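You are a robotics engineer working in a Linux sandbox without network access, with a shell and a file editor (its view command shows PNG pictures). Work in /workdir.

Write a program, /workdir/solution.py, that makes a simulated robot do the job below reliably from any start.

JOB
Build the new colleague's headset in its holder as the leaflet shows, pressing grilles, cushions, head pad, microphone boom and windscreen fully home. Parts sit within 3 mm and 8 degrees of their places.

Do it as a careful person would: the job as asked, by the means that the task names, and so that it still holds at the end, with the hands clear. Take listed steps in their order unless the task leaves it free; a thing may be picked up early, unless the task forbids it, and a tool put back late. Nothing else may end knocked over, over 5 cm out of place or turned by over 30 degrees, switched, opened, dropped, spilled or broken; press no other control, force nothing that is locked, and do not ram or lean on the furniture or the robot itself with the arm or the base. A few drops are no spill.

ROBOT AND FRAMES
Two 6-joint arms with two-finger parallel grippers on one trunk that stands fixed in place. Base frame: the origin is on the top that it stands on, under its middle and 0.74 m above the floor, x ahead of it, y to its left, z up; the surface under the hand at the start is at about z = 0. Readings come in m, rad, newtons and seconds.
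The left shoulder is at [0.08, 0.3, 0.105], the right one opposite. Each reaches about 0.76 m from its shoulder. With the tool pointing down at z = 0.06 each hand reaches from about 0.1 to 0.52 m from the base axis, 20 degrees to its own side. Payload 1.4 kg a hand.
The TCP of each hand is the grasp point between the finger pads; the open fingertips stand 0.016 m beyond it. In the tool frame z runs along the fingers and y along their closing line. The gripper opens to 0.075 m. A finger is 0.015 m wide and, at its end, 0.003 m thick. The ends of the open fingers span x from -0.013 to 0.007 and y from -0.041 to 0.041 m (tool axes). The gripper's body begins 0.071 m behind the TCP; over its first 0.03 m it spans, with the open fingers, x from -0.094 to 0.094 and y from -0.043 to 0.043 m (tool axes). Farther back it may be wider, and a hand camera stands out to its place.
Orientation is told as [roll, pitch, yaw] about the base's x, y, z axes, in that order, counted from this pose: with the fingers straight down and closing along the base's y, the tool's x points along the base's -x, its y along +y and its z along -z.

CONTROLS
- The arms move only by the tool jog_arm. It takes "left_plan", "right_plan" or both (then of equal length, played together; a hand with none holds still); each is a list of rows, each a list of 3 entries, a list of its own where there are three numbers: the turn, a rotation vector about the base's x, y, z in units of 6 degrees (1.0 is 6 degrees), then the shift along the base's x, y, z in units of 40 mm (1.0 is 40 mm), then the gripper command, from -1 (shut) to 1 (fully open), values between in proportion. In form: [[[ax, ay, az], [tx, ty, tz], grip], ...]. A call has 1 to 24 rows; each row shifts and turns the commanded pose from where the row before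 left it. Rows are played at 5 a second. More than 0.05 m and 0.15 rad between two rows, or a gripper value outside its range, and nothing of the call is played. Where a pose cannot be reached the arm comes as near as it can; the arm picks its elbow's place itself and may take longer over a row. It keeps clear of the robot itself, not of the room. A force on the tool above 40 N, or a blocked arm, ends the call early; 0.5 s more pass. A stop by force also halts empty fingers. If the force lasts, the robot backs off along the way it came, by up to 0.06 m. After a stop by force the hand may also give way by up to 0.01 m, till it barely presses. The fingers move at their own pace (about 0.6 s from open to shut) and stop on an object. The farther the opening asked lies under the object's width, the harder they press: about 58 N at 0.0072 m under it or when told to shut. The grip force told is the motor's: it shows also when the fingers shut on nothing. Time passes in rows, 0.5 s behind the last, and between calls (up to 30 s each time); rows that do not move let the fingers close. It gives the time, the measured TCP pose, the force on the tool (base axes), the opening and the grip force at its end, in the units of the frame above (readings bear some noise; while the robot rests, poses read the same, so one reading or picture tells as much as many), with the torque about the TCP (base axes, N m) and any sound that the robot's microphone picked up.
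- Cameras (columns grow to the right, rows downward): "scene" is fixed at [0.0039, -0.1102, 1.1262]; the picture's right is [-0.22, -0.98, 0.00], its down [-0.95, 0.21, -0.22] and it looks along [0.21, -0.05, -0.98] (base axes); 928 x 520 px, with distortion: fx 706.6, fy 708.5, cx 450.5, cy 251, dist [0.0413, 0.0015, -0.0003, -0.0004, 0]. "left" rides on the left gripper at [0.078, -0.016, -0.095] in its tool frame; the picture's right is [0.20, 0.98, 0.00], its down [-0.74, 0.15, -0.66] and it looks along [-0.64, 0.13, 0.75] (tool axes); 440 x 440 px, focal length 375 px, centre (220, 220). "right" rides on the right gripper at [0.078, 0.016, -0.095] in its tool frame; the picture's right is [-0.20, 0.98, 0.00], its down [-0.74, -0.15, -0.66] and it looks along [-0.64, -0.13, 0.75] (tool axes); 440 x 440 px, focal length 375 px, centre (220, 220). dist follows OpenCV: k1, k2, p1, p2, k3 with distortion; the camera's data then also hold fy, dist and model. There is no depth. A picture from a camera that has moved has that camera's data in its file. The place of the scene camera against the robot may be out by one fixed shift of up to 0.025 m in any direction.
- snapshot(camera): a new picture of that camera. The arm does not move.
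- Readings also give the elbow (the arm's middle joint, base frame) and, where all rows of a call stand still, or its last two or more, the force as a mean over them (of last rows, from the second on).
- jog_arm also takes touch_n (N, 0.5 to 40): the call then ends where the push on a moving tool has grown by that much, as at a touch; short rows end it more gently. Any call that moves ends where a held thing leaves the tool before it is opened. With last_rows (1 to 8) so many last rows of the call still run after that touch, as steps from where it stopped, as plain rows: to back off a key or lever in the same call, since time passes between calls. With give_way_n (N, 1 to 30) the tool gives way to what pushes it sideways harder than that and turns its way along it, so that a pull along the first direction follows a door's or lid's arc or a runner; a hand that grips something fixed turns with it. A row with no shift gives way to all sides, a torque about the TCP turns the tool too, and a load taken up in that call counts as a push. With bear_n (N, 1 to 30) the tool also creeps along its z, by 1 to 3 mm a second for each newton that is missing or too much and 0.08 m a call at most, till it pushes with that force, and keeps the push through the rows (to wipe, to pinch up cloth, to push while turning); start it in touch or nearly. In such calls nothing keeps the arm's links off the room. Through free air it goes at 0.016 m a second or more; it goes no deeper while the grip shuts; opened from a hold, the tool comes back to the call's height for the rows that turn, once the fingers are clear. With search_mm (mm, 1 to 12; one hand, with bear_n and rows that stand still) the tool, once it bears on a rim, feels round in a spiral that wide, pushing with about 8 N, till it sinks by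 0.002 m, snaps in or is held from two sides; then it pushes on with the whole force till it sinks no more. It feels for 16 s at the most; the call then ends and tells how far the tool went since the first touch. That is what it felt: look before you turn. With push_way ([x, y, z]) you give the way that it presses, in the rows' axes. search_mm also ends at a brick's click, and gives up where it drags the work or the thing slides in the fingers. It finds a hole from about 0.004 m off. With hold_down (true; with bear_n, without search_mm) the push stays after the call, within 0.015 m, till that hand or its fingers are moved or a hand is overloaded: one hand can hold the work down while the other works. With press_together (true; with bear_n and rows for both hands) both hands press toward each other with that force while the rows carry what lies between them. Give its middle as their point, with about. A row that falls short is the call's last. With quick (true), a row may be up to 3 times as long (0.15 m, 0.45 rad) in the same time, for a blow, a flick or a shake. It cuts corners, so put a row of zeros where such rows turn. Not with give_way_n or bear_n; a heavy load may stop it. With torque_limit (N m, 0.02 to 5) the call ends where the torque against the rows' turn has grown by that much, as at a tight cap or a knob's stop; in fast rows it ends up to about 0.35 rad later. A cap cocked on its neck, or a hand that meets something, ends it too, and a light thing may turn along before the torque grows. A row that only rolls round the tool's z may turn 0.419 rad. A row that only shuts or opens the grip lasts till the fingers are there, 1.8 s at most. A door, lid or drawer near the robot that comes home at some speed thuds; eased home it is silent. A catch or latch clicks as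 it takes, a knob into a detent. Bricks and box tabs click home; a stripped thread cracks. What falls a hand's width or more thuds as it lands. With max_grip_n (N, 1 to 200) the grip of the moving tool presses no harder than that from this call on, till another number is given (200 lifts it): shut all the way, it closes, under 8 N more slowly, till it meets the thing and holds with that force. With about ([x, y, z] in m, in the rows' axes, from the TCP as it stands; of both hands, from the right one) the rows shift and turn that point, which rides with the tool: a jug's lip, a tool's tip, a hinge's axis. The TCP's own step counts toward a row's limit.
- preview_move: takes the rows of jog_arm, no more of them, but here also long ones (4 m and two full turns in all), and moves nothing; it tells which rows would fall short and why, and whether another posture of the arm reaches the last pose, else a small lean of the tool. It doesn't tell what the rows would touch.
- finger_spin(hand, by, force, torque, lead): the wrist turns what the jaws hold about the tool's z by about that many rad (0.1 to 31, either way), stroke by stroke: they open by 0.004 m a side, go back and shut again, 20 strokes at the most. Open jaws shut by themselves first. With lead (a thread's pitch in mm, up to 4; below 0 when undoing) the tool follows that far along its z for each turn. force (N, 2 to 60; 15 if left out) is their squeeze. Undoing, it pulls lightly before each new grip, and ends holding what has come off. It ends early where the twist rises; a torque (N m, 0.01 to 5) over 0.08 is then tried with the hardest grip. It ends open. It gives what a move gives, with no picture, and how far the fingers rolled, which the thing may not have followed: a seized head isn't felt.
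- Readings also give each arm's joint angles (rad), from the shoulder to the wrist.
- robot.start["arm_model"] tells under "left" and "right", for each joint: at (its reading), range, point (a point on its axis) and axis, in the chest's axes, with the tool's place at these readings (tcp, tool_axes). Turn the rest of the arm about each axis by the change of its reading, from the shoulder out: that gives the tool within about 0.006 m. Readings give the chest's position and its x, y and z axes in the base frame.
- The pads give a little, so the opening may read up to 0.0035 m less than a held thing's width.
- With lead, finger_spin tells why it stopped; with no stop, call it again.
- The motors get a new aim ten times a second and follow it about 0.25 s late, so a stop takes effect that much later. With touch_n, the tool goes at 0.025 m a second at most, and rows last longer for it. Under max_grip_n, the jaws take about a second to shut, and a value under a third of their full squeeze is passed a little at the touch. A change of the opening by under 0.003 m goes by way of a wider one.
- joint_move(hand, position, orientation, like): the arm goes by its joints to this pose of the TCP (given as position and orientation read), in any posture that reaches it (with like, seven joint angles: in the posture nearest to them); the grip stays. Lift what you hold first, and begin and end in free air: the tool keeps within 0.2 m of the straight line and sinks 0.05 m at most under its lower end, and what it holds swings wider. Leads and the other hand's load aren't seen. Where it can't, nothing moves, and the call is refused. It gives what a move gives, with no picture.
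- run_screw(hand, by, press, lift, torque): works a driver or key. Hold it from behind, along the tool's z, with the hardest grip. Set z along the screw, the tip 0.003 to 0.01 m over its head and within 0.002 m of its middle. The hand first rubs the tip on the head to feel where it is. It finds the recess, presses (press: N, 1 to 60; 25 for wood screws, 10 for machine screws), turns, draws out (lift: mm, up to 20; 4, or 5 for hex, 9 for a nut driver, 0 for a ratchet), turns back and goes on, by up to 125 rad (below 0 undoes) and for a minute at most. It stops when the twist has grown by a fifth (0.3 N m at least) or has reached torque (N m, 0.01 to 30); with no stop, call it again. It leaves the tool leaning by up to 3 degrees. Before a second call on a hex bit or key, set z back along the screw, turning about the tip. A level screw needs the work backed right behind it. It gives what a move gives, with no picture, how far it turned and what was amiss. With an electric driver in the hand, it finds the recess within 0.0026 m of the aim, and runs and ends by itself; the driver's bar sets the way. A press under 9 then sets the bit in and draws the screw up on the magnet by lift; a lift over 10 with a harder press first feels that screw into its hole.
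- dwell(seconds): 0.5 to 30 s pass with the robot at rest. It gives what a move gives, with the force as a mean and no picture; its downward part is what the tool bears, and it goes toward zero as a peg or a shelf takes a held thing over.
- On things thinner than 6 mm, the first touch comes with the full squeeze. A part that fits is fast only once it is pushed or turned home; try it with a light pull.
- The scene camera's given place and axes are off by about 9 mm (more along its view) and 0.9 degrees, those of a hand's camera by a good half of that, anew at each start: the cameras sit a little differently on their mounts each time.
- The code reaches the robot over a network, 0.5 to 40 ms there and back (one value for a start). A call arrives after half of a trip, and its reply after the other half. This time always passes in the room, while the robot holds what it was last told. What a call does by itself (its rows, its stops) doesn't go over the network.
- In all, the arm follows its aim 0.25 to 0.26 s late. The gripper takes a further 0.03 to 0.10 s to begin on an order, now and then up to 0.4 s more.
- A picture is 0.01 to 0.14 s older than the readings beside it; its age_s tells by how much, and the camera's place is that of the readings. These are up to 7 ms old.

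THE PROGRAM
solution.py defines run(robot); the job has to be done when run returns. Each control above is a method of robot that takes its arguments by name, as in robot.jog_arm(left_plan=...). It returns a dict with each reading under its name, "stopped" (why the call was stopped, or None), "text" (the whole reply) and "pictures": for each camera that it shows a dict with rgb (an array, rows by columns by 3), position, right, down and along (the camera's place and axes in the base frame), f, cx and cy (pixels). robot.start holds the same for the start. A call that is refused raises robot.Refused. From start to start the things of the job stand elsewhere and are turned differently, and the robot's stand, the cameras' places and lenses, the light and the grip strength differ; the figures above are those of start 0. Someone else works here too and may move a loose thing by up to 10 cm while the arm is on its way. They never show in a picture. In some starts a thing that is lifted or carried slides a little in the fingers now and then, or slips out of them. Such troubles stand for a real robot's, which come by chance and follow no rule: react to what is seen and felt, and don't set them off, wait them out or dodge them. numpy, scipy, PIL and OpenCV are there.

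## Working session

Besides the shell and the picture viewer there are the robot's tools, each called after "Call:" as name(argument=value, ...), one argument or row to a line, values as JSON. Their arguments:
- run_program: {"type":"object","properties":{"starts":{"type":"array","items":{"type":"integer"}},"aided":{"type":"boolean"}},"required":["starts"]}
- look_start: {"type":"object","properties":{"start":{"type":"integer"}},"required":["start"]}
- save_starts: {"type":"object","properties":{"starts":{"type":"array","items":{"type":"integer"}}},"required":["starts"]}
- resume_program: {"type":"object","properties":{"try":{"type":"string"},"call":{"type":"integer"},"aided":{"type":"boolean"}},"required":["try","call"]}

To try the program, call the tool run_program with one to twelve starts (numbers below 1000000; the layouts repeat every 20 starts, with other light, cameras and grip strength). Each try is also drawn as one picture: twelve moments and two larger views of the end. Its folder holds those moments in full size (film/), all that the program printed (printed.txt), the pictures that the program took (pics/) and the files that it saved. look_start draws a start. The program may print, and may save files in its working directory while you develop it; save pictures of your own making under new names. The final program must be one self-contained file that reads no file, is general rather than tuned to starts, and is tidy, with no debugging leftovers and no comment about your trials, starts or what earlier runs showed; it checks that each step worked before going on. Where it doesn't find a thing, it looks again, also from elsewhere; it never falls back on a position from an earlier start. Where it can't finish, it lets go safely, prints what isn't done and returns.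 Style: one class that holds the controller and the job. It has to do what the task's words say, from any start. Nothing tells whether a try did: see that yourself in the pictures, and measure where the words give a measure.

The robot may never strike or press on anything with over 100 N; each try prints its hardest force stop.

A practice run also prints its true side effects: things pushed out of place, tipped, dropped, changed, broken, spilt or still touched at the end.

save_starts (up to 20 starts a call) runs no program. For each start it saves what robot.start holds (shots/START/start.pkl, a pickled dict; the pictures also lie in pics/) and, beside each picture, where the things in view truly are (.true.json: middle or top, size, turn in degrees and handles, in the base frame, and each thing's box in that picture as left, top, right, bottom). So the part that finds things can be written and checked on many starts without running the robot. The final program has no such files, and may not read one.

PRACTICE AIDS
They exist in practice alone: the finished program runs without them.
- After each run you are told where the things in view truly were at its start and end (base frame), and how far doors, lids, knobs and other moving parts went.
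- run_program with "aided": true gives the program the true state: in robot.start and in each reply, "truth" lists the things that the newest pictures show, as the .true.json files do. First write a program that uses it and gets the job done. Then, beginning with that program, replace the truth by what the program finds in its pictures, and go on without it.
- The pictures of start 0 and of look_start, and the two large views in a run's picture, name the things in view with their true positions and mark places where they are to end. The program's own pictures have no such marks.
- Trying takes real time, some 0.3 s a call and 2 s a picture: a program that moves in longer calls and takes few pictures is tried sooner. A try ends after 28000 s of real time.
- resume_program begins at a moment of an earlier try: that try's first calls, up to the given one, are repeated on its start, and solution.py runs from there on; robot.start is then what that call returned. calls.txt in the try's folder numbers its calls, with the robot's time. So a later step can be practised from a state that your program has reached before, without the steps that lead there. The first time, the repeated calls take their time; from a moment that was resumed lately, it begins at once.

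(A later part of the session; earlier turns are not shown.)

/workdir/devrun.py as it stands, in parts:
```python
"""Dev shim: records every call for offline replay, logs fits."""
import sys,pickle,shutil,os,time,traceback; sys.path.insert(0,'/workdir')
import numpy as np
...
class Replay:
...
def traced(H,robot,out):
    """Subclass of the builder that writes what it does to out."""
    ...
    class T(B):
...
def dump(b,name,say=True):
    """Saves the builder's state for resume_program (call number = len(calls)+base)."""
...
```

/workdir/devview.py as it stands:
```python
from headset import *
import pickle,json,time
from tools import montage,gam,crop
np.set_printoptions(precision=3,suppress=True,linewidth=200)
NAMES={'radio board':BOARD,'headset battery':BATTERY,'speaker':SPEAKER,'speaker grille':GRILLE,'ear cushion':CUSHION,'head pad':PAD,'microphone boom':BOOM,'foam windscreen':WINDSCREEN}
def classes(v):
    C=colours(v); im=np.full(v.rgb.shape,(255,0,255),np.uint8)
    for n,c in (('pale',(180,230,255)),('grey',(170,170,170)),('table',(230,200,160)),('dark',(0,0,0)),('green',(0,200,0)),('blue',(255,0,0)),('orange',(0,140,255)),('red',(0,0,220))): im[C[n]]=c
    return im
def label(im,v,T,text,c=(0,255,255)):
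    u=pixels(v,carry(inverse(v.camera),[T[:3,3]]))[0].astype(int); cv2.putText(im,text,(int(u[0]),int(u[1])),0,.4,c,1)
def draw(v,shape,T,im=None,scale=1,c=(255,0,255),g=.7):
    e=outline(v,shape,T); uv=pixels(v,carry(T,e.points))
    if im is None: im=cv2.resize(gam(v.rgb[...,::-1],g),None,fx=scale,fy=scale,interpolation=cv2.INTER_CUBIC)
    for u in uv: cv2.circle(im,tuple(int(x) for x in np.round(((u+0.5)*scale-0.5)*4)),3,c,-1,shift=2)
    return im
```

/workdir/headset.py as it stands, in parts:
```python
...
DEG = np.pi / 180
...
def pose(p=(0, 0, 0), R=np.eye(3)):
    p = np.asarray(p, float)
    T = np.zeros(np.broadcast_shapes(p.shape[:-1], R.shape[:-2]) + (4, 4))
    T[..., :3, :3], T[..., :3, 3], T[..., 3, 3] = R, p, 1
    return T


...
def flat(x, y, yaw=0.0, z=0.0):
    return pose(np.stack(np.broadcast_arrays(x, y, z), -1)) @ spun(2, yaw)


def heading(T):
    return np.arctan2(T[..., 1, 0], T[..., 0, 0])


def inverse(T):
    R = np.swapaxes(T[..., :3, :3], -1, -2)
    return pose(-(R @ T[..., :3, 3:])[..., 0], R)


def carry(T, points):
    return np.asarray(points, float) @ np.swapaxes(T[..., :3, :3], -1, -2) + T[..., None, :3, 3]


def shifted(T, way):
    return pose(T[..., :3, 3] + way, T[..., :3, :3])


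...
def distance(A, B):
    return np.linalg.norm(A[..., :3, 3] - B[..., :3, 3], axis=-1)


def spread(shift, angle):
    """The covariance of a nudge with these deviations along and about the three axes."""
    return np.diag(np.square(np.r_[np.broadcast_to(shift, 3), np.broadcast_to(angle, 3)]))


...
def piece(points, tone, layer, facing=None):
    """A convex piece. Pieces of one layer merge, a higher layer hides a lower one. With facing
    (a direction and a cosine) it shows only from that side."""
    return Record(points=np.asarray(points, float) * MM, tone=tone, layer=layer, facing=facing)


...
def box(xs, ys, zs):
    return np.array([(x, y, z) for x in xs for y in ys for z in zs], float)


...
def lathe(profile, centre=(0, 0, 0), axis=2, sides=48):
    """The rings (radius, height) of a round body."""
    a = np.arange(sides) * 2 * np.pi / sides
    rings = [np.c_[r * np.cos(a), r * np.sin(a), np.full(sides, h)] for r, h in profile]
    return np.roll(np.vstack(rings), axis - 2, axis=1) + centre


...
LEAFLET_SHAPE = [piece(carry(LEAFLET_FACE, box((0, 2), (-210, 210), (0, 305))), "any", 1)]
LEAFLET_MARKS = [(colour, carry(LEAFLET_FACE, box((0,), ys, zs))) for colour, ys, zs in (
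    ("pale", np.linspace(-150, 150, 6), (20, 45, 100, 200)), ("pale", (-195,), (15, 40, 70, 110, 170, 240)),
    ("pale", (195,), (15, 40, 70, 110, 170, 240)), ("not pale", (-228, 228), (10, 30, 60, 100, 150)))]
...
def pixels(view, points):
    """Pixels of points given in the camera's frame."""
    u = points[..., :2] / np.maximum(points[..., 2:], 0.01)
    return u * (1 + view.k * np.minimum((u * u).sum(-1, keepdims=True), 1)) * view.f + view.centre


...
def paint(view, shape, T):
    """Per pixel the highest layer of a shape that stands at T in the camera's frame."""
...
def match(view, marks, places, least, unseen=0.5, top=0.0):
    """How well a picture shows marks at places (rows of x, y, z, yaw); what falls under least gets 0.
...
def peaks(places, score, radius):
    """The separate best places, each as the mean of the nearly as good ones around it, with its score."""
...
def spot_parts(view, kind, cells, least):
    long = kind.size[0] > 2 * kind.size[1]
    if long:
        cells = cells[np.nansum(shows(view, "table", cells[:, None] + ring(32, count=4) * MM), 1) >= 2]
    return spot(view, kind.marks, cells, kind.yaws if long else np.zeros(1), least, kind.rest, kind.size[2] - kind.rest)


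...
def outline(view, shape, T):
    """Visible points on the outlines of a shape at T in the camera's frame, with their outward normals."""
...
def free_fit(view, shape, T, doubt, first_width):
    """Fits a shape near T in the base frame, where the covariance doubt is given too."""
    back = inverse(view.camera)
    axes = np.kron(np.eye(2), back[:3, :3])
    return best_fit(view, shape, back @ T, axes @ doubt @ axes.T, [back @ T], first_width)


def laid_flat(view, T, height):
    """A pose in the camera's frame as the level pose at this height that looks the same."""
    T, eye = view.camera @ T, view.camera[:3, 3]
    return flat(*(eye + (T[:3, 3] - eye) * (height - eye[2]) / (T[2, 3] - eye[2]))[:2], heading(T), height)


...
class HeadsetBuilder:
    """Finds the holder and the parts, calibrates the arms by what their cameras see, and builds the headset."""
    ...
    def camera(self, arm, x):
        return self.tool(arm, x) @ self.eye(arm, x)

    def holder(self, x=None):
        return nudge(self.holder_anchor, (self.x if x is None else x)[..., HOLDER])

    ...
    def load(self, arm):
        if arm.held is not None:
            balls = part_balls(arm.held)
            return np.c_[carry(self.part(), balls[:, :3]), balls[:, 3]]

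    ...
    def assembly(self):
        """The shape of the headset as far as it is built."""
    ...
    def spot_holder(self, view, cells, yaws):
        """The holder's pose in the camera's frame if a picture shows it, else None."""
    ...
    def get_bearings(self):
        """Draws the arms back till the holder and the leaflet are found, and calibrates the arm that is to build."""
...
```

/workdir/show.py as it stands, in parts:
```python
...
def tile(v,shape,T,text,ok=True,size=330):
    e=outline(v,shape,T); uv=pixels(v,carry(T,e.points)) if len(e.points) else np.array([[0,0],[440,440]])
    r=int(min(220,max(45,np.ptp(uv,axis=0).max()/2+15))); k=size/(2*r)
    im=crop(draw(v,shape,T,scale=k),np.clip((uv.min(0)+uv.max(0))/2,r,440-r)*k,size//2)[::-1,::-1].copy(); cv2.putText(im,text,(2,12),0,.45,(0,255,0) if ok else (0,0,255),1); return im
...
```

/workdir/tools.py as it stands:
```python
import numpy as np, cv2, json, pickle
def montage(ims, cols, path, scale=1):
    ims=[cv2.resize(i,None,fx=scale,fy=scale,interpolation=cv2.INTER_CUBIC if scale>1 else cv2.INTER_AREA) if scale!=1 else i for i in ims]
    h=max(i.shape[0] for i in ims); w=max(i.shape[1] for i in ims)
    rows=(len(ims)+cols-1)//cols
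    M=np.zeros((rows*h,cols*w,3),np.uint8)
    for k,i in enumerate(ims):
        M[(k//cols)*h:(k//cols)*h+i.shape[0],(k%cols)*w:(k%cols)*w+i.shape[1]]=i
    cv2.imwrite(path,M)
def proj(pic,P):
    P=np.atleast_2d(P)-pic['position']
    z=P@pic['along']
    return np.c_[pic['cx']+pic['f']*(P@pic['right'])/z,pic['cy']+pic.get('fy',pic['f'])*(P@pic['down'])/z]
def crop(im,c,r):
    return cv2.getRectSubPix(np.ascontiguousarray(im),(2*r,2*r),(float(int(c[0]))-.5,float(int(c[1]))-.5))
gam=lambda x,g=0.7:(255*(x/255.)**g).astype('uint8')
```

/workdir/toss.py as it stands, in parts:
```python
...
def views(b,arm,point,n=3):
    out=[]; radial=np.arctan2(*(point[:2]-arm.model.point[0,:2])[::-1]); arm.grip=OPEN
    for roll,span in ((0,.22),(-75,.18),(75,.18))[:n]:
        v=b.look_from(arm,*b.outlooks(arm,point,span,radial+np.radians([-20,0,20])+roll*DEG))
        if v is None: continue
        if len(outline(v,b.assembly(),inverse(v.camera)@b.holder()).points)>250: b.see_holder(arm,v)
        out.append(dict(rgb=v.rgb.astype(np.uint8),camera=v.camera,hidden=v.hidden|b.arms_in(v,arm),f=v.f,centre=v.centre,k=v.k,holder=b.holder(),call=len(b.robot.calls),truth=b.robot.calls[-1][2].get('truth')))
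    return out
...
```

```bash
cd /workdir && ls runs/048_start83/pics | head -12; cat > /tmp/l83b.py <<'E'
import sys; sys.path.insert(0,'/workdir')
from devrun import *
from devview import *
import headset as H, io, os
from headset import *
R=Replay('runs/048_start83'); T=traced(H,R,io.StringIO()); ims=[]
class W(T):
    def see_leaflet(s,view):
        Hh = s.holder()
        yaws = heading(Hh) + np.radians(np.arange(-15, 16, 3))
        cells = carry(Hh, box(np.arange(0.17, 0.33, 0.008), np.arange(-0.3, 0.3, 0.01), (0,)))
        places = np.c_[np.repeat(cells, len(yaws), 0), np.tile(yaws, len(cells))]
        pk=peaks(places, match(view, LEAFLET_MARKS, places, 0.02, 0.85), 0.035)[:8]
        fits = [free_fit(view, LEAFLET_SHAPE, T, spread((0.03, 0.03, 0.002), (0.01, 0.02, 0.1)), 10) for T, _ in pk]
        print(len(R.calls),[((inverse(Hh)@T)[:2,3].round(3),round(sc,2),round(f.support,2),f.count) for (T,sc),f in zip(pk,fits)])
        im=classes(view); im[view.hidden]//=2
        ims.append(np.hstack([gam(view.rgb.astype(np.uint8)[...,::-1].copy()),im])); pickle.dump(view,open('/tmp/leafview%d.pkl'%len(ims),'wb'))
    def prepare(s,arm): raise SystemExit
try: W(R).get_bearings()
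except SystemExit: pass
if os.path.exists('v/a.png'): os.remove('v/a.png')
cv2.imwrite('v/a.png',cv2.resize(np.vstack([ims[0],ims[-4]]),None,fx=.8,fy=.8))
E
python3 /tmp/l83b.py
```

```text
000_left.json
000_left.png
000_right.json
000_right.png
000_scene.json
000_scene.png
004_scene.json
004_scene.png
011_scene.json
011_scene.png
018_scene.json
018_scene.png
3 [(array([ 0.218, -0.05 ]), np.float64(0.77), np.float64(0.26), 258), (array([ 0.174, -0.035]), np.float64(0.42), np.float64(0.14), 258), (array([ 0.19, -0.08]), np.float64(0.15), np.float64(0.15), 238), (array([0.234, 0.29 ]), np.float64(0.09), np.float64(0.16), 234), (array([ 0.246, -0.08 ]), np.float64(0.08), np.float64(0.23), 252), (array([ 0.202, -0.01 ]), np.float64(0.06), np.float64(0.11), 257), (array([ 0.25 , -0.027]), np.float64(0.06), np.float64(0.14), 246), (array([0.183, 0.287]), np.float64(0.05), np.float64(0.1), 252)]
3 [(array([ 0.218, -0.047]), np.float64(0.77), np.float64(0.27), 258), (array([ 0.174, -0.035]), np.float64(0.42), np.float64(0.14), 258), (array([ 0.194, -0.08 ]), np.float64(0.14), np.float64(0.15), 240), (array([0.242, 0.29 ]), np.float64(0.11), np.float64(0.14), 199), (array([0.183, 0.283]), np.float64(0.11), np.float64(0.12), 237), (array([ 0.246, -0.08 ]), np.float64(0.08), np.float64(0.23), 252), (array([ 0.17, -0.3 ]), np.float64(0.08), np.float64(0.14), 168), (array([ 0.202, -0.01 ]), np.float64(0.06), np.float64(0.11), 257)]
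8 [(array([ 0.218, -0.05 ]), np.float64(0.77), np.float64(0.26), 258), (array([ 0.174, -0.035]), np.float64(0.42), np.float64(0.14), 258), (array([ 0.194, -0.08 ]), np.float64(0.14), np.float64(0.15), 240), (array([ 0.242, -0.08 ]), np.float64(0.08), np.float64(0.23), 252), (array([ 0.202, -0.01 ]), np.float64(0.06), np.float64(0.1), 258), (array([ 0.25 , -0.027]), np.float64(0.06), np.float64(0.13), 247), (array([ 0.258, -0.13 ]), np.float64(0.04), np.float64(0.18), 231), (array([0.229, 0.287]), np.float64(0.04), np.float64(0.15), 258)]
8 [(array([ 0.218, -0.05 ]), np.float64(0.77), np.float64(0.26), 258), (array([ 0.174, -0.035]), np.float64(0.42), np.float64(0.14), 258), (array([ 0.19, -0.08]), np.float64(0.15), np.float64(0.15), 238), (array([0.234, 0.29 ]), np.float64(0.09), np.float64(0.16), 234), (array([ 0.246, -0.08 ]), np.float64(0.08), np.float64(0.23), 252), (array([ 0.202, -0.01 ]), np.float64(0.06), np.float64(0.11), 257), (array([ 0.25 , -0.027]), np.float64(0.06), np.float64(0.14), 246), (array([0.183, 0.287]), np.float64(0.05), np.float64(0.1), 252)]
8 [(array([ 0.218, -0.047]), np.float64(0.77), np.float64(0.27), 258), (array([ 0.174, -0.035]), np.float64(0.42), np.float64(0.14), 258), (array([ 0.194, -0.08 ]), np.float64(0.14), np.float64(0.15), 240), (array([0.242, 0.29 ]), np.float64(0.11), np.float64(0.14), 199), (array([0.183, 0.283]), np.float64(0.11), np.float64(0.12), 237), (array([ 0.246, -0.08 ]), np.float64(0.08), np.float64(0.23), 252), (array([ 0.17, -0.3 ]), np.float64(0.08), np.float64(0.14), 168), (array([ 0.202, -0.01 ]), np.float64(0.06), np.float64(0.11), 257)]
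13 [(array([ 0.218, -0.05 ]), np.float64(0.77), np.float64(0.26), 258), (array([ 0.174, -0.035]), np.float64(0.42), np.float64(0.14), 259), (array([ 0.19, -0.08]), np.float64(0.14), np.float64(0.14), 238), (array([0.234, 0.29 ]), np.float64(0.09), np.float64(0.16), 213), (array([ 0.242, -0.08 ]), np.float64(0.08), np.float64(0.23), 252), (array([0.189, 0.287]), np.float64(0.07), np.float64(0.11), 242), (array([ 0.202, -0.01 ]), np.float64(0.06), np.float64(0.11), 257), (array([ 0.25 , -0.027]), np.float64(0.06), np.float64(0.12), 248)]
13 [(array([ 0.218, -0.05 ]), np.float64(0.77), np.float64(0.26), 258), (array([ 0.174, -0.035]), np.float64(0.42), np.float64(0.14), 258), (array([ 0.194, -0.08 ]), np.float64(0.14), np.float64(0.15), 240), (array([ 0.242, -0.08 ]), np.float64(0.08), np.float64(0.23), 252), (array([ 0.202, -0.01 ]), np.float64(0.06), np.float64(0.1), 258), (array([ 0.25 , -0.027]), np.float64(0.06), np.float64(0.13), 247), (array([ 0.258, -0.13 ]), np.float64(0.04), np.float64(0.18), 231), (array([0.229, 0.287]), np.float64(0.04), np.float64(0.15), 258)]
13 [(array([ 0.218, -0.05 ]), np.float64(0.77), np.float64(0.26), 258), (array([ 0.174, -0.035]), np.float64(0.42), np.float64(0.14), 258), (array([ 0.19, -0.08]), np.float64(0.15), np.float64(0.15), 238), (array([0.234, 0.29 ]), np.float64(0.09), np.float64(0.16), 234), (array([ 0.246, -0.08 ]), np.float64(0.08), np.float64(0.23), 252), (array([ 0.202, -0.01 ]), np.float64(0.06), np.float64(0.11), 257), (array([ 0.25 , -0.027]), np.float64(0.06), np.float64(0.14), 246), (array([0.183, 0.287]), np.float64(0.05), np.float64(0.1), 252)]
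13 [(array([ 0.218, -0.047]), np.float64(0.77), np.float64(0.27), 258), (array([ 0.174, -0.035]), np.float64(0.42), np.float64(0.14), 258), (array([ 0.194, -0.08 ]), np.float64(0.14), np.float64(0.15), 240), (array([0.242, 0.29 ]), np.float64(0.11), np.float64(0.14), 199), (array([0.183, 0.283]), np.float64(0.11), np.float64(0.12), 237), (array([ 0.246, -0.08 ]), np.float64(0.08), np.float64(0.23), 252), (array([ 0.17, -0.3 ]), np.float64(0.08), np.float64(0.14), 168), (array([ 0.202, -0.01 ]), np.float64(0.06), np.float64(0.11), 257)]
```

View /workdir/v/a.png

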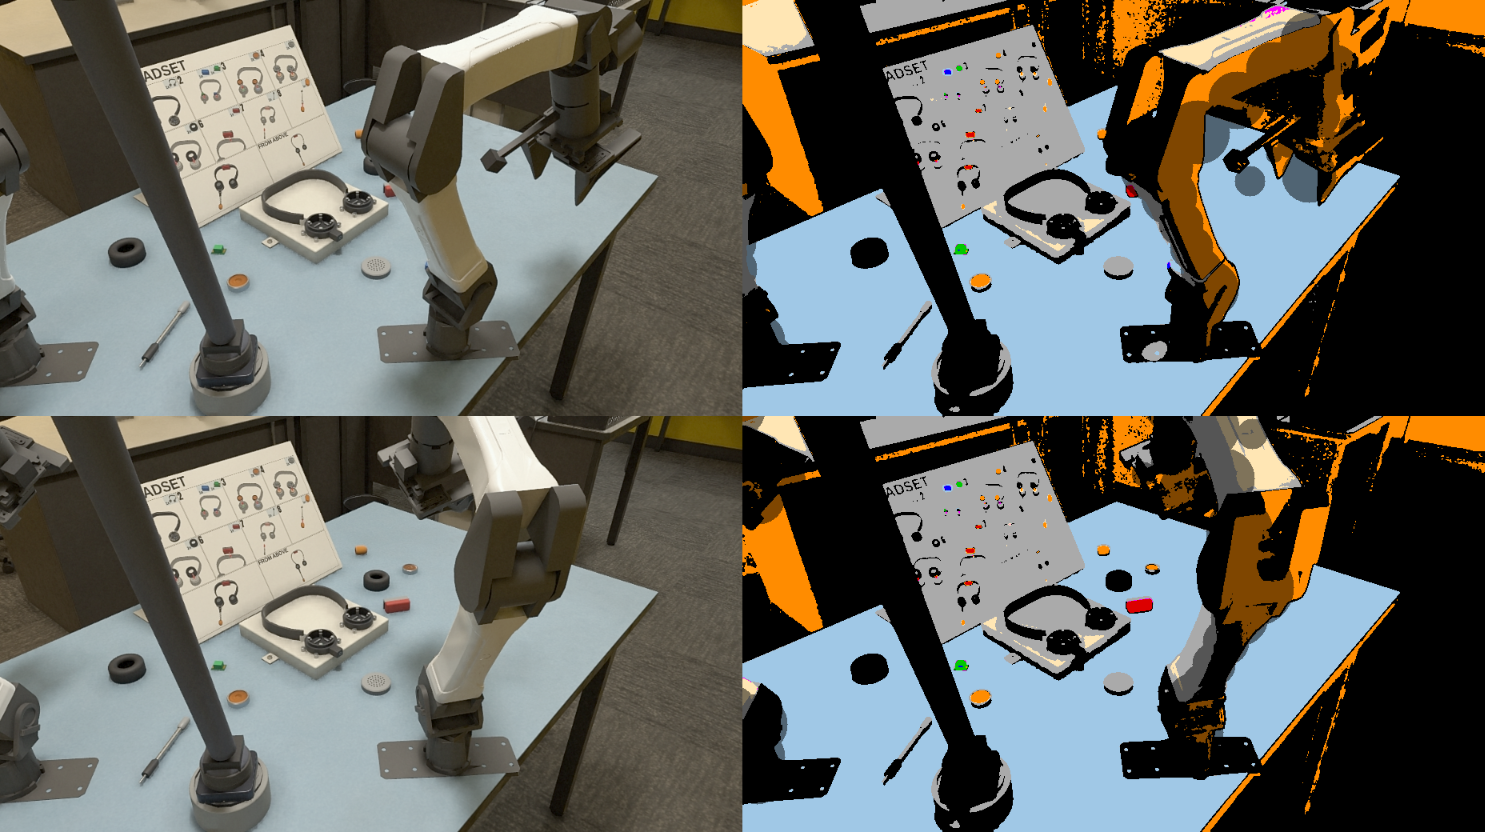

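```bash
cd /workdir && cat > leafcollect.py <<'E'
import sys,glob
from devrun import *
import io, os, importlib.util, json
out={}
for folder in sorted(glob.glob('/workdir/runs/04[4-8]_start*')):
    st=int(folder.split('start')[1])
    if st in out or not os.path.exists(folder+'/calls.pkl'): continue
    spec=importlib.util.spec_from_file_location('headset',folder+'/headset_used.py'); H=importlib.util.module_from_spec(spec); sys.modules['headset']=H; spec.loader.exec_module(H)
    R=Replay(folder); T=traced(H,R,io.StringIO()); views=[]
    class W(T):
        def see_leaflet(s,view):
            views.append((dict(vars(view)),s.holder())); T.see_leaflet(s,view)
        def prepare(s,arm): raise SystemExit
    b=W(R)
    try: b.get_bearings()
    except SystemExit: pass
    except Exception as e: print(folder,e); continue
    for v,_ in views: v['colours']=None; v['rgb']=v['rgb'].astype(np.uint8)
    out[st]=views[:2]
    print(st,len(views),None if b.leaflet is None else (b.leaflet[:2,3].round(3),round(H.heading(b.leaflet)/H.DEG,1)),flush=True)
pickle.dump(out,open('/workdir/leafviews.pkl','wb'))
E
timeout 570 python3 leafcollect.py 2>&1 | tr '\n' ';' | sed 's/array//g; s/np.float64//g'
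```

```text
40 1 (([ 0.197, -0.032]), (2.4));41 1 (([ 0.205, -0.031]), (1.8));42 1 (([ 0.196, -0.132]), (-1.1));43 1 (([ 0.217, -0.029]), (-0.4));44 1 (([0.218, 0.004]), (0.0));45 1 (([ 0.224, -0.007]), (-3.4));46 1 (([0.203, 0.01 ]), (4.4));47 1 (([ 0.222, -0.007]), (-0.8));48 1 (([ 0.216, -0.008]), (-1.1));49 1 (([ 0.214, -0.   ]), (-0.3));50 1 (([0.199, 0.011]), (-3.1));51 1 (([ 0.181, -0.029]), (2.0));52 1 (([ 0.205, -0.003]), (3.2));53 1 (([0.209, 0.089]), (2.8));54 2 (([ 0.204, -0.082]), (-2.8));55 2 (([ 0.23 , -0.028]), (1.8));56 6 (([0.195, 0.071]), (0.3));57 1 (([ 0.218, -0.003]), (-0.0));58 1 (([0.219, 0.005]), (0.1));59 1 (([0.208, 0.065]), (2.4));63 1 (([ 0.203, -0.022]), (1.1));65 1 (([ 0.218, -0.003]), (-1.2));69 1 (([0.217, 0.003]), (0.1));72 1 (([ 0.201, -0.005]), (6.3));60 1 (([ 0.195, -0.032]), (2.4));61 1 (([ 0.199, -0.035]), (2.2));62 1 (([ 0.198, -0.132]), (-1.1));64 2 (([ 0.242, -0.065]), (3.0));66 1 (([0.197, 0.013]), (3.1));67 1 (([0.217, 0.002]), (-0.1));68 1 (([ 0.216, -0.003]), (-0.1));70 1 (([0.206, 0.002]), (-3.7));71 1 (([ 0.197, -0.027]), (0.9));73 1 (([0.251, 0.225]), (-0.9));74 1 (([ 0.202, -0.08 ]), (-2.4));75 1 (([0.219, 0.005]), (-0.2));76 1 (([0.189, 0.074]), (-1.1));77 1 (([ 0.226, -0.003]), (-2.5));78 1 (([0.218, 0.001]), (-0.1));79 1 (([0.21 , 0.058]), (0.2));80 1 (([ 0.188, -0.031]), (5.0));83 9 None;85 1 (([ 0.225, -0.009]), (-2.2));88 1 (([ 0.226, -0.   ]), (-2.5));89 1 (([0.218, 0.002]), (0.1));
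```

```bash
cd /workdir && cat > leaflib.py <<'E'
import pickle,glob,json,numpy as np
from headset import *
def truth(n):
    ts=[]
    for f in glob.glob(f'/workdir/shots/{n%20}/pics/*.true.json'):
        t=json.load(open(f)); ts+=t if isinstance(t,list) else t['things']
    L=[t for t in ts if t['name']=='leaflet']; F=[t for t in ts if t['name']=='headset frame']
    if not L or not F: return None
    L,F=L[0],F[0]
    Hh=flat(*F['centre'][:2],(F['yaw']+90)*DEG)@pose((-0.0565,0,0))
    return inverse(Hh)@flat(*L['centre'][:2],(L['yaw']+90)*DEG)@pose((-0.088,0,0))
data=pickle.load(open('/workdir/leafviews.pkl','rb'))
def views(st):
    return [(Record(**{**v,'rgb':v['rgb'].astype(np.float32)}),Hh) for v,Hh in data[st]]
E
cat > /tmp/lt.py <<'E'
import sys; sys.path.insert(0,'/workdir')
from leaflib import *
for st in sorted(data,key=lambda s:(s%20,s)):
    t=truth(st); view,Hh=views(st)[0]
    yaws = heading(Hh) + np.radians(np.arange(-15, 16, 3))
    cells = carry(Hh, box(np.arange(0.17, 0.33, 0.008), np.arange(-0.3, 0.3, 0.01), (0,)))
    places = np.c_[np.repeat(cells, len(yaws), 0), np.tile(yaws, len(cells))]
    pk=peaks(places, match(view, LEAFLET_MARKS, places, 0.02, 0.85), 0.035)[:8]
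    fits = [free_fit(view, LEAFLET_SHAPE, T, spread((0.03, 0.03, 0.002), (0.01, 0.02, 0.1)), 10) for T, _ in pk]
    o=sorted(range(len(pk)),key=lambda i:-fits[i].support)[:2]
    print(st,None if t is None else '%.3f %.3f %.0f'%(*t[:2,3],heading(t)/DEG),'|',' | '.join('%4.0f %4.0f m%.2f s%.2f n%d'%(*(1000*((inverse(Hh)@laid_flat(view,fits[i].pose,0))-(t if t is not None else 0))[:2,3]),pk[i][1],fits[i].support,fits[i].count) for i in o))
E
python3 /tmp/lt.py
```

```text
40 0.202 -0.027 2 |   -5   -5 m0.22 s0.55 n223 |   -5   -5 m0.83 s0.55 n223
60 0.202 -0.027 2 |   -6   -5 m0.80 s0.52 n225 |   -6   -5 m0.16 s0.51 n225
80 0.202 -0.027 2 |  -14   -4 m1.00 s0.43 n225 |  -14   -4 m0.11 s0.42 n225
41 0.208 -0.036 2 |   -2    5 m0.97 s0.48 n171 |  -37    8 m0.59 s0.25 n191
61 0.208 -0.036 2 |   -8    1 m0.46 s0.60 n247 |   -8    1 m0.54 s0.60 n247
42 0.208 -0.132 -1 |  -11    0 m1.00 s0.53 n207 |  -11    0 m0.35 s0.53 n207
62 0.208 -0.132 -1 |  -10    1 m1.00 s0.59 n229 |   -9   60 m0.06 s0.39 n227
43 0.214 -0.021 1 |    3   -8 m1.00 s0.37 n274 |   11  -33 m0.39 s0.33 n261
63 0.214 -0.021 1 |  -11   -1 m0.47 s0.46 n265 |  -25    6 m0.13 s0.38 n271
83 0.214 -0.021 1 |   13  -34 m0.77 s0.26 n258 |   21  -49 m0.08 s0.23 n252
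44 0.223 0.000 0 |   -5    4 m0.97 s0.52 n138 |   -5 -106 m0.17 s0.33 n130
64 0.223 0.000 0 |   -1  -77 m0.09 s0.18 n167 |  100 -196 m0.04 s0.11 n112
45 0.223 0.000 0 |    1   -7 m0.60 s0.40 n164 |  -33   17 m0.23 s0.38 n165
65 0.223 0.000 0 |   -5   -3 m0.70 s0.59 n215 |   -5   -3 m0.12 s0.59 n215
85 0.223 0.000 0 |    2   -9 m0.15 s0.43 n256 |    2   -9 m0.18 s0.43 n256
46 0.203 0.016 3 |    0   -6 m0.93 s0.40 n174 |    0   -6 m0.23 s0.40 n174
66 0.203 0.016 3 |   -5   -3 m0.20 s0.55 n234 |   -6   -3 m1.00 s0.55 n234
47 0.223 -0.000 -0 |   -1   -7 m0.28 s0.49 n274 |    1  -20 m0.26 s0.34 n266
67 0.223 -0.000 -0 |   -6    2 m0.29 s0.47 n147 |   -6    2 m1.00 s0.47 n147
48 0.222 -0.008 -0 |   -6   -1 m0.48 s0.45 n260 |   -6   -1 m0.80 s0.45 n260
68 0.222 -0.008 -0 |   -7    5 m1.00 s0.45 n179 |   -7   10 m0.31 s0.45 n179
88 0.222 -0.008 -0 |    3    7 m0.09 s0.35 n262 |    4    7 m0.08 s0.35 n262
49 0.223 0.000 0 |   -9   -0 m1.00 s0.60 n236 |   -9   -0 m0.39 s0.60 n236
69 0.223 0.000 0 |   -6    3 m1.00 s0.51 n156 |   -4   -7 m0.24 s0.41 n155
89 0.223 0.000 0 |   -5    2 m1.00 s0.54 n233 |   -5   -6 m0.28 s0.53 n232
50 0.208 0.009 -4 |   -8    2 m1.00 s0.56 n174 |   -8    2 m0.23 s0.56 n174
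70 0.208 0.009 -4 |   -2   -8 m1.00 s0.49 n212 |   -1    8 m0.48 s0.48 n216
51 None |  181  -29 m0.15 s0.47 n265 |  181  -29 m0.69 s0.47 n265
71 None |  197  -27 m0.97 s0.46 n194 |  198 -120 m0.19 s0.33 n163
52 0.212 -0.007 2 |   -6    4 m0.20 s0.56 n211 |   -6    4 m0.60 s0.56 n211
72 0.212 -0.007 2 |  -10    2 m0.31 s0.31 n249 |    1   10 m0.14 s0.30 n249
53 0.202 0.076 -0 |    7   13 m0.29 s0.38 n251 |   24   25 m0.11 s0.37 n249
73 0.202 0.076 -0 |   49  149 m0.23 s0.31 n236 |   50  156 m0.29 s0.29 n236
54 0.210 -0.080 -2 |  -11   19 m0.20 s0.25 n241 |  -15  359 m0.16 s0.16 n209
74 0.210 -0.080 -2 |   -8   -1 m1.00 s0.51 n164 |   -8   -1 m0.24 s0.51 n164
55 None |  229   10 m0.30 s0.24 n151 |  243   12 m0.27 s0.19 n148
75 None |  219    5 m1.00 s0.54 n252 |  219    5 m0.50 s0.54 n252
56 None |  186   69 m0.91 s0.29 n158 |  199   80 m0.10 s0.20 n154
76 None |  189   74 m0.70 s0.36 n187 |  186   74 m0.31 s0.27 n188
57 0.223 -0.000 -0 |   -5   -3 m0.54 s0.50 n261 |   -5   38 m0.25 s0.41 n248
77 0.223 -0.000 -0 |    3   -3 m0.14 s0.35 n265 |    8  -27 m0.16 s0.28 n251
58 None |  219    5 m0.97 s0.52 n190 |  219   -6 m0.36 s0.48 n186
78 None |  218    1 m1.00 s0.55 n272 |  218   -7 m0.37 s0.53 n271
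59 None |  208   65 m0.77 s0.56 n205 |  208   65 m0.42 s0.56 n205
79 None |  210   58 m0.73 s0.57 n238 |  210   58 m0.18 s0.56 n238
```

```bash
cd /workdir && cat > /tmp/lt2.py <<'E'
import sys; sys.path.insert(0,'/workdir')
from leaflib import *
from devview import *
import time
ref={11:(0.203,-0.027),15:(0.224,0.003),16:(0.195,0.072),18:(0.223,0.003),19:(0.213,0.062)}
POLE=[piece(lathe([(30,0),(30,1000)]),None,1)]
ims=[]
for st in (83,73,64,54,55,56,72,88):
    view,Hh=views(st)[0]
    im=gam(view.rgb.astype(np.uint8)[...,::-1].copy())
    m=paint(view,POLE,inverse(view.camera))>0
    im[m]=im[m]//2+np.uint8([0,0,100])
    t=truth(st); t=flat(*ref[st%20]) if t is None else t
    e=outline(view,LEAFLET_SHAPE,inverse(view.camera)@Hh@t)
    for u,v in pixels(view,carry(inverse(view.camera)@Hh@t,e.points)): cv2.circle(im,(int(u),int(v)),1,(0,255,0),-1)
    cv2.putText(im,str(st),(10,30),0,1,(0,255,255),2)
    ims.append(cv2.resize(im,(640,360)))
    print(st,view.camera[:3,3].round(2),view.rgb.shape)
import os
if os.path.exists('v/a.png'): os.remove('v/a.png')
cv2.imwrite('v/a.png',np.vstack([np.hstack(ims[i:i+2]) for i in range(0,8,2)]))
E
python3 /tmp/lt2.py
```

```text
83 [-0.51 -0.12  0.63] (520, 928, 3)
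73 [-0.5   0.08  0.41] (520, 928, 3)
64 [-0.03  0.06  1.06] (520, 928, 3)
54 [-0.54  0.11  0.46] (520, 928, 3)
55 [-0.28  0.52  0.52] (520, 928, 3)
56 [-0.06 -0.14  1.09] (520, 928, 3)
72 [-0.06 -1.01  0.66] (520, 928, 3)
88 [-0.63 -0.09  0.39] (520, 928, 3)
```

View /workdir/v/a.png

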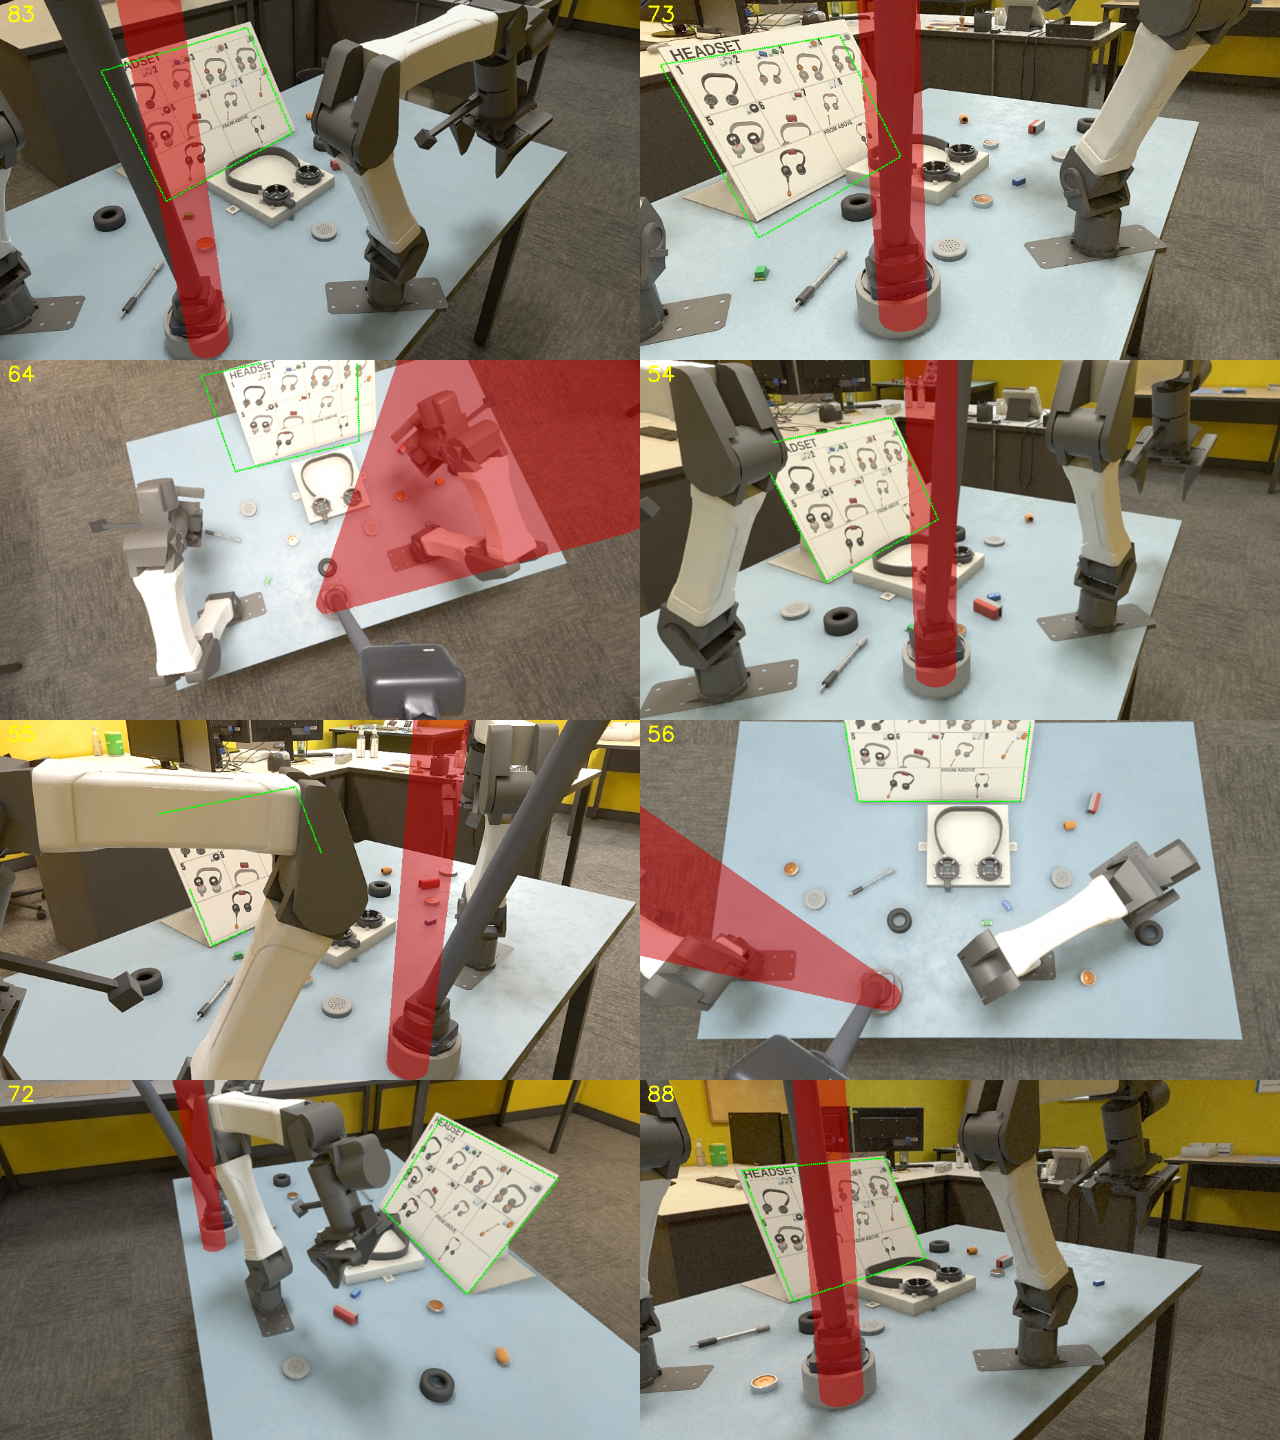

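```bash
cd /workdir && cat shim.py; cat ed.py; cat > /tmp/sc.py <<'E'
import sys; sys.path.insert(0,'/workdir')
from leaflib import *
def things(n):
    ts={}
    for f in glob.glob(f'/workdir/shots/{n%20}/pics/*.true.json'):
        t=json.load(open(f))
        for k in (t if isinstance(t,list) else t['things']): ts[(k['name'],tuple(k['centre']))]=k
    return list(ts.values())
b=HeadsetBuilder.__new__(HeadsetBuilder); b.mounted=[]
names={'ear cushion':CUSHION,'speaker':SPEAKER,'foam windscreen':WINDSCREEN,'head pad':PAD,'headset battery':BATTERY,'radio board':BOARD}
tot={k:[] for k in 'GABC'}
for st in sorted(data,key=lambda s:(s%20,s)):
    ts=things(st); F=[t for t in ts if t['name']=='headset frame']
    if not F: continue
    Ht=flat(*F[0]['centre'][:2],(F[0]['yaw']+90)*DEG)@pose((-0.0575,0,0))
    view,Hh=views(st)[0]; given=view.camera.copy()
    seen=b.spot_holder(view,box(np.arange(0.1, 0.65, 0.006), np.arange(-0.5, 0.5, 0.006), (0,)), np.radians(np.arange(-90, 91, 5)))
    if seen is None: print(st,'no holder'); continue
    mid=pose((0.06,0,0.04))
    cams={'G':given,'A':Ht@inverse(seen),'B':shifted(given,(Ht@mid-laid_flat(view,seen@mid,0.04))[:3,3])}
    view.camera=cams['B']; f=free_fit(view,PLATE_SHAPE+b.assembly(),Ht,spread(0.015,0.01),0.008*view.f[0]/distance(view.camera,Ht))
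    cams['C']=Ht@inverse(f.pose)
    view.camera=cams['B']; obs=[]
    for t in ts:
        if t['name'] in names:
            k=names[t['name']]; c=np.array(t['centre'])*(1,1,0)
            sp=spot_parts(view,k,TABLE[np.linalg.norm(TABLE-c,axis=1)<0.07],0.6)
            if sp: obs.append((inverse(view.camera)@sp[0][0]@k.middle,c,k))
    s=''
    for key,cam in cams.items():
        view.camera=cam; e=[np.linalg.norm((laid_flat(view,T,k.size[2]/2)[:3,3]-c)[:2])*1000 for T,c,k in obs]; tot[key]+=e
        s+=' %s %3.0f/%3.0f'%(key,np.mean(e),np.max(e)) if e else ''
    print(st,'yaw err %5.1f'%((heading(Hh)-heading(Ht))/DEG),len(obs),s,'sup %.2f'%f.support)
for k,e in tot.items(): print(k,np.percentile(e,[50,90,99]).round())
E
timeout 570 python3 /tmp/sc.py
```

```text
import sys; sys.path.insert(0,'/workdir')
from devrun import *
def job(b):
    b.build()
def run(robot): go(robot,job)
import glob
def P(f): return glob.glob("/workdir/src/%s*"%f)[0]
def sub(f,a,b):
    s=open(P(f)).read(); assert s.count(a)==1,(f,s.count(a),a); open(P(f),'w').write(s.replace(a,b))
def span(f,a,b,new):
    s=open(P(f)).read(); i=s.index(a); j=s.index(b,i) if b else len(s); open(P(f),'w').write(s[:i]+new+s[j:])
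40 yaw err   0.6 7  G  22/ 28 A   5/  8 B   5/  9 C   5/  7 sup 0.70
60 yaw err  -0.5 7  G   4/  6 A   5/  7 B   6/  8 C   5/  7 sup 0.69
80 yaw err  -0.3 8  G  23/ 29 A   5/  8 B   6/ 10 C   5/  7 sup 0.66
41 yaw err   0.0 6  G  31/ 42 A   6/  7 B   9/ 12 C   5/  6 sup 0.67
61 yaw err   0.2 4  G  12/ 16 A   6/  8 B   6/  9 C   6/  9 sup 0.67
42 yaw err   0.5 7  G  16/ 20 A   5/  7 B   5/  8 C   5/  7 sup 0.69
62 yaw err   0.7 7  G  11/ 15 A   5/  9 B   6/ 11 C   5/  9 sup 0.73
43 yaw err   0.5 3  G   9/ 10 A   6/ 10 B  18/ 25 C   7/ 12 sup 0.66
63 yaw err  -0.3 7  G  15/ 26 A   6/ 11 B   9/ 20 C   7/ 13 sup 0.51
83 yaw err  -0.0 3  G  30/ 33 A   5/  7 B  11/ 15 C   5/  7 sup 0.65
44 yaw err   0.0 8  G  15/ 19 A   5/  8 B   6/  7 C   4/  7 sup 0.68
64 no holder
45 yaw err   0.4 7  G  28/ 43 A  10/ 15 B  15/ 20 C   9/ 11 sup 0.61
65 yaw err   0.3 5  G  12/ 14 A   6/ 11 B   8/ 12 C   6/  9 sup 0.65
85 yaw err  -1.4 6  G  55/ 82 A   7/ 21 B  24/ 30 C   8/ 20 sup 0.67
46 yaw err  -0.1 7  G   9/ 11 A   5/  6 B  10/ 15 C   5/  6 sup 0.67
66 yaw err   0.7 7  G   9/ 13 A   5/  6 B   6/ 10 C   4/  7 sup 0.70
47 yaw err   0.3 5  G  25/ 33 A   8/ 15 B   9/ 16 C   8/ 16 sup 0.50
67 yaw err   0.1 8  G  21/ 24 A   4/  7 B   5/  8 C   4/  8 sup 0.72
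48 yaw err  -0.0 3  G  31/ 37 A   6/  9 B   6/  8 C   6/  9 sup 0.70
68 yaw err   0.3 7  G  20/ 24 A   5/  7 B   5/  7 C   5/  7 sup 0.67
88 yaw err  -0.3 5  G  19/ 28 A  15/ 39 B  18/ 33 C  15/ 38 sup 0.72
49 yaw err   0.4 7  G  22/ 24 A   5/  7 B   5/  8 C   5/  7 sup 0.64
69 yaw err  -0.3 8  G  18/ 21 A   5/  5 B   5/  7 C   4/  6 sup 0.69
89 yaw err  -0.6 7  G  24/ 27 A   4/  6 B   6/  9 C   5/  6 sup 0.63
50 yaw err  -0.1 5  G  12/ 15 A   6/  8 B   7/  9 C   7/  9 sup 0.71
70 yaw err  -0.3 5  G  17/ 22 A   5/  6 B   8/ 13 C   5/  7 sup 0.69
52 no holder
72 yaw err  -0.8 7  G  43/ 58 A  14/ 24 B  16/ 21 C  15/ 19 sup 0.52
53 yaw err  -0.0 7  G  18/ 24 A   7/ 18 B  15/ 24 C   7/ 17 sup 0.68
73 no holder
54 yaw err   0.5 3  G  10/ 15 A  11/ 17 B  10/ 16 C  10/ 16 sup 0.47
74 yaw err   0.4 6  G  18/ 20 A   5/  6 B   4/  7 C   5/  5 sup 0.67
55 no holder
75 yaw err  -0.3 7  G  24/ 32 A   6/  7 B   7/  9 C   5/  7 sup 0.66
57 yaw err   0.5 4  G  32/ 41 A   8/ 12 B   9/ 16 C   8/ 10 sup 0.65
77 yaw err  -0.2 6  G  27/ 30 A   8/ 13 B  12/ 18 C   8/ 13 sup 0.67
58 yaw err   0.5 5  G  23/ 29 A   5/  9 B   7/ 13 C   5/  7 sup 0.68
78 yaw err   1.4 7  G  28/ 34 A   5/  8 B   8/ 16 C   5/  7 sup 0.69
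59 yaw err  -0.5 5  G   5/  8 A   5/  7 B   6/  8 C   5/  7 sup 0.64
79 yaw err  -0.4 4  G  27/ 31 A   5/  8 B   7/ 10 C   6/  8 sup 0.72
G [20. 33. 66.]
A [ 5.  9. 23.]
B [ 7. 16. 27.]
C [ 5. 10. 19.]
```

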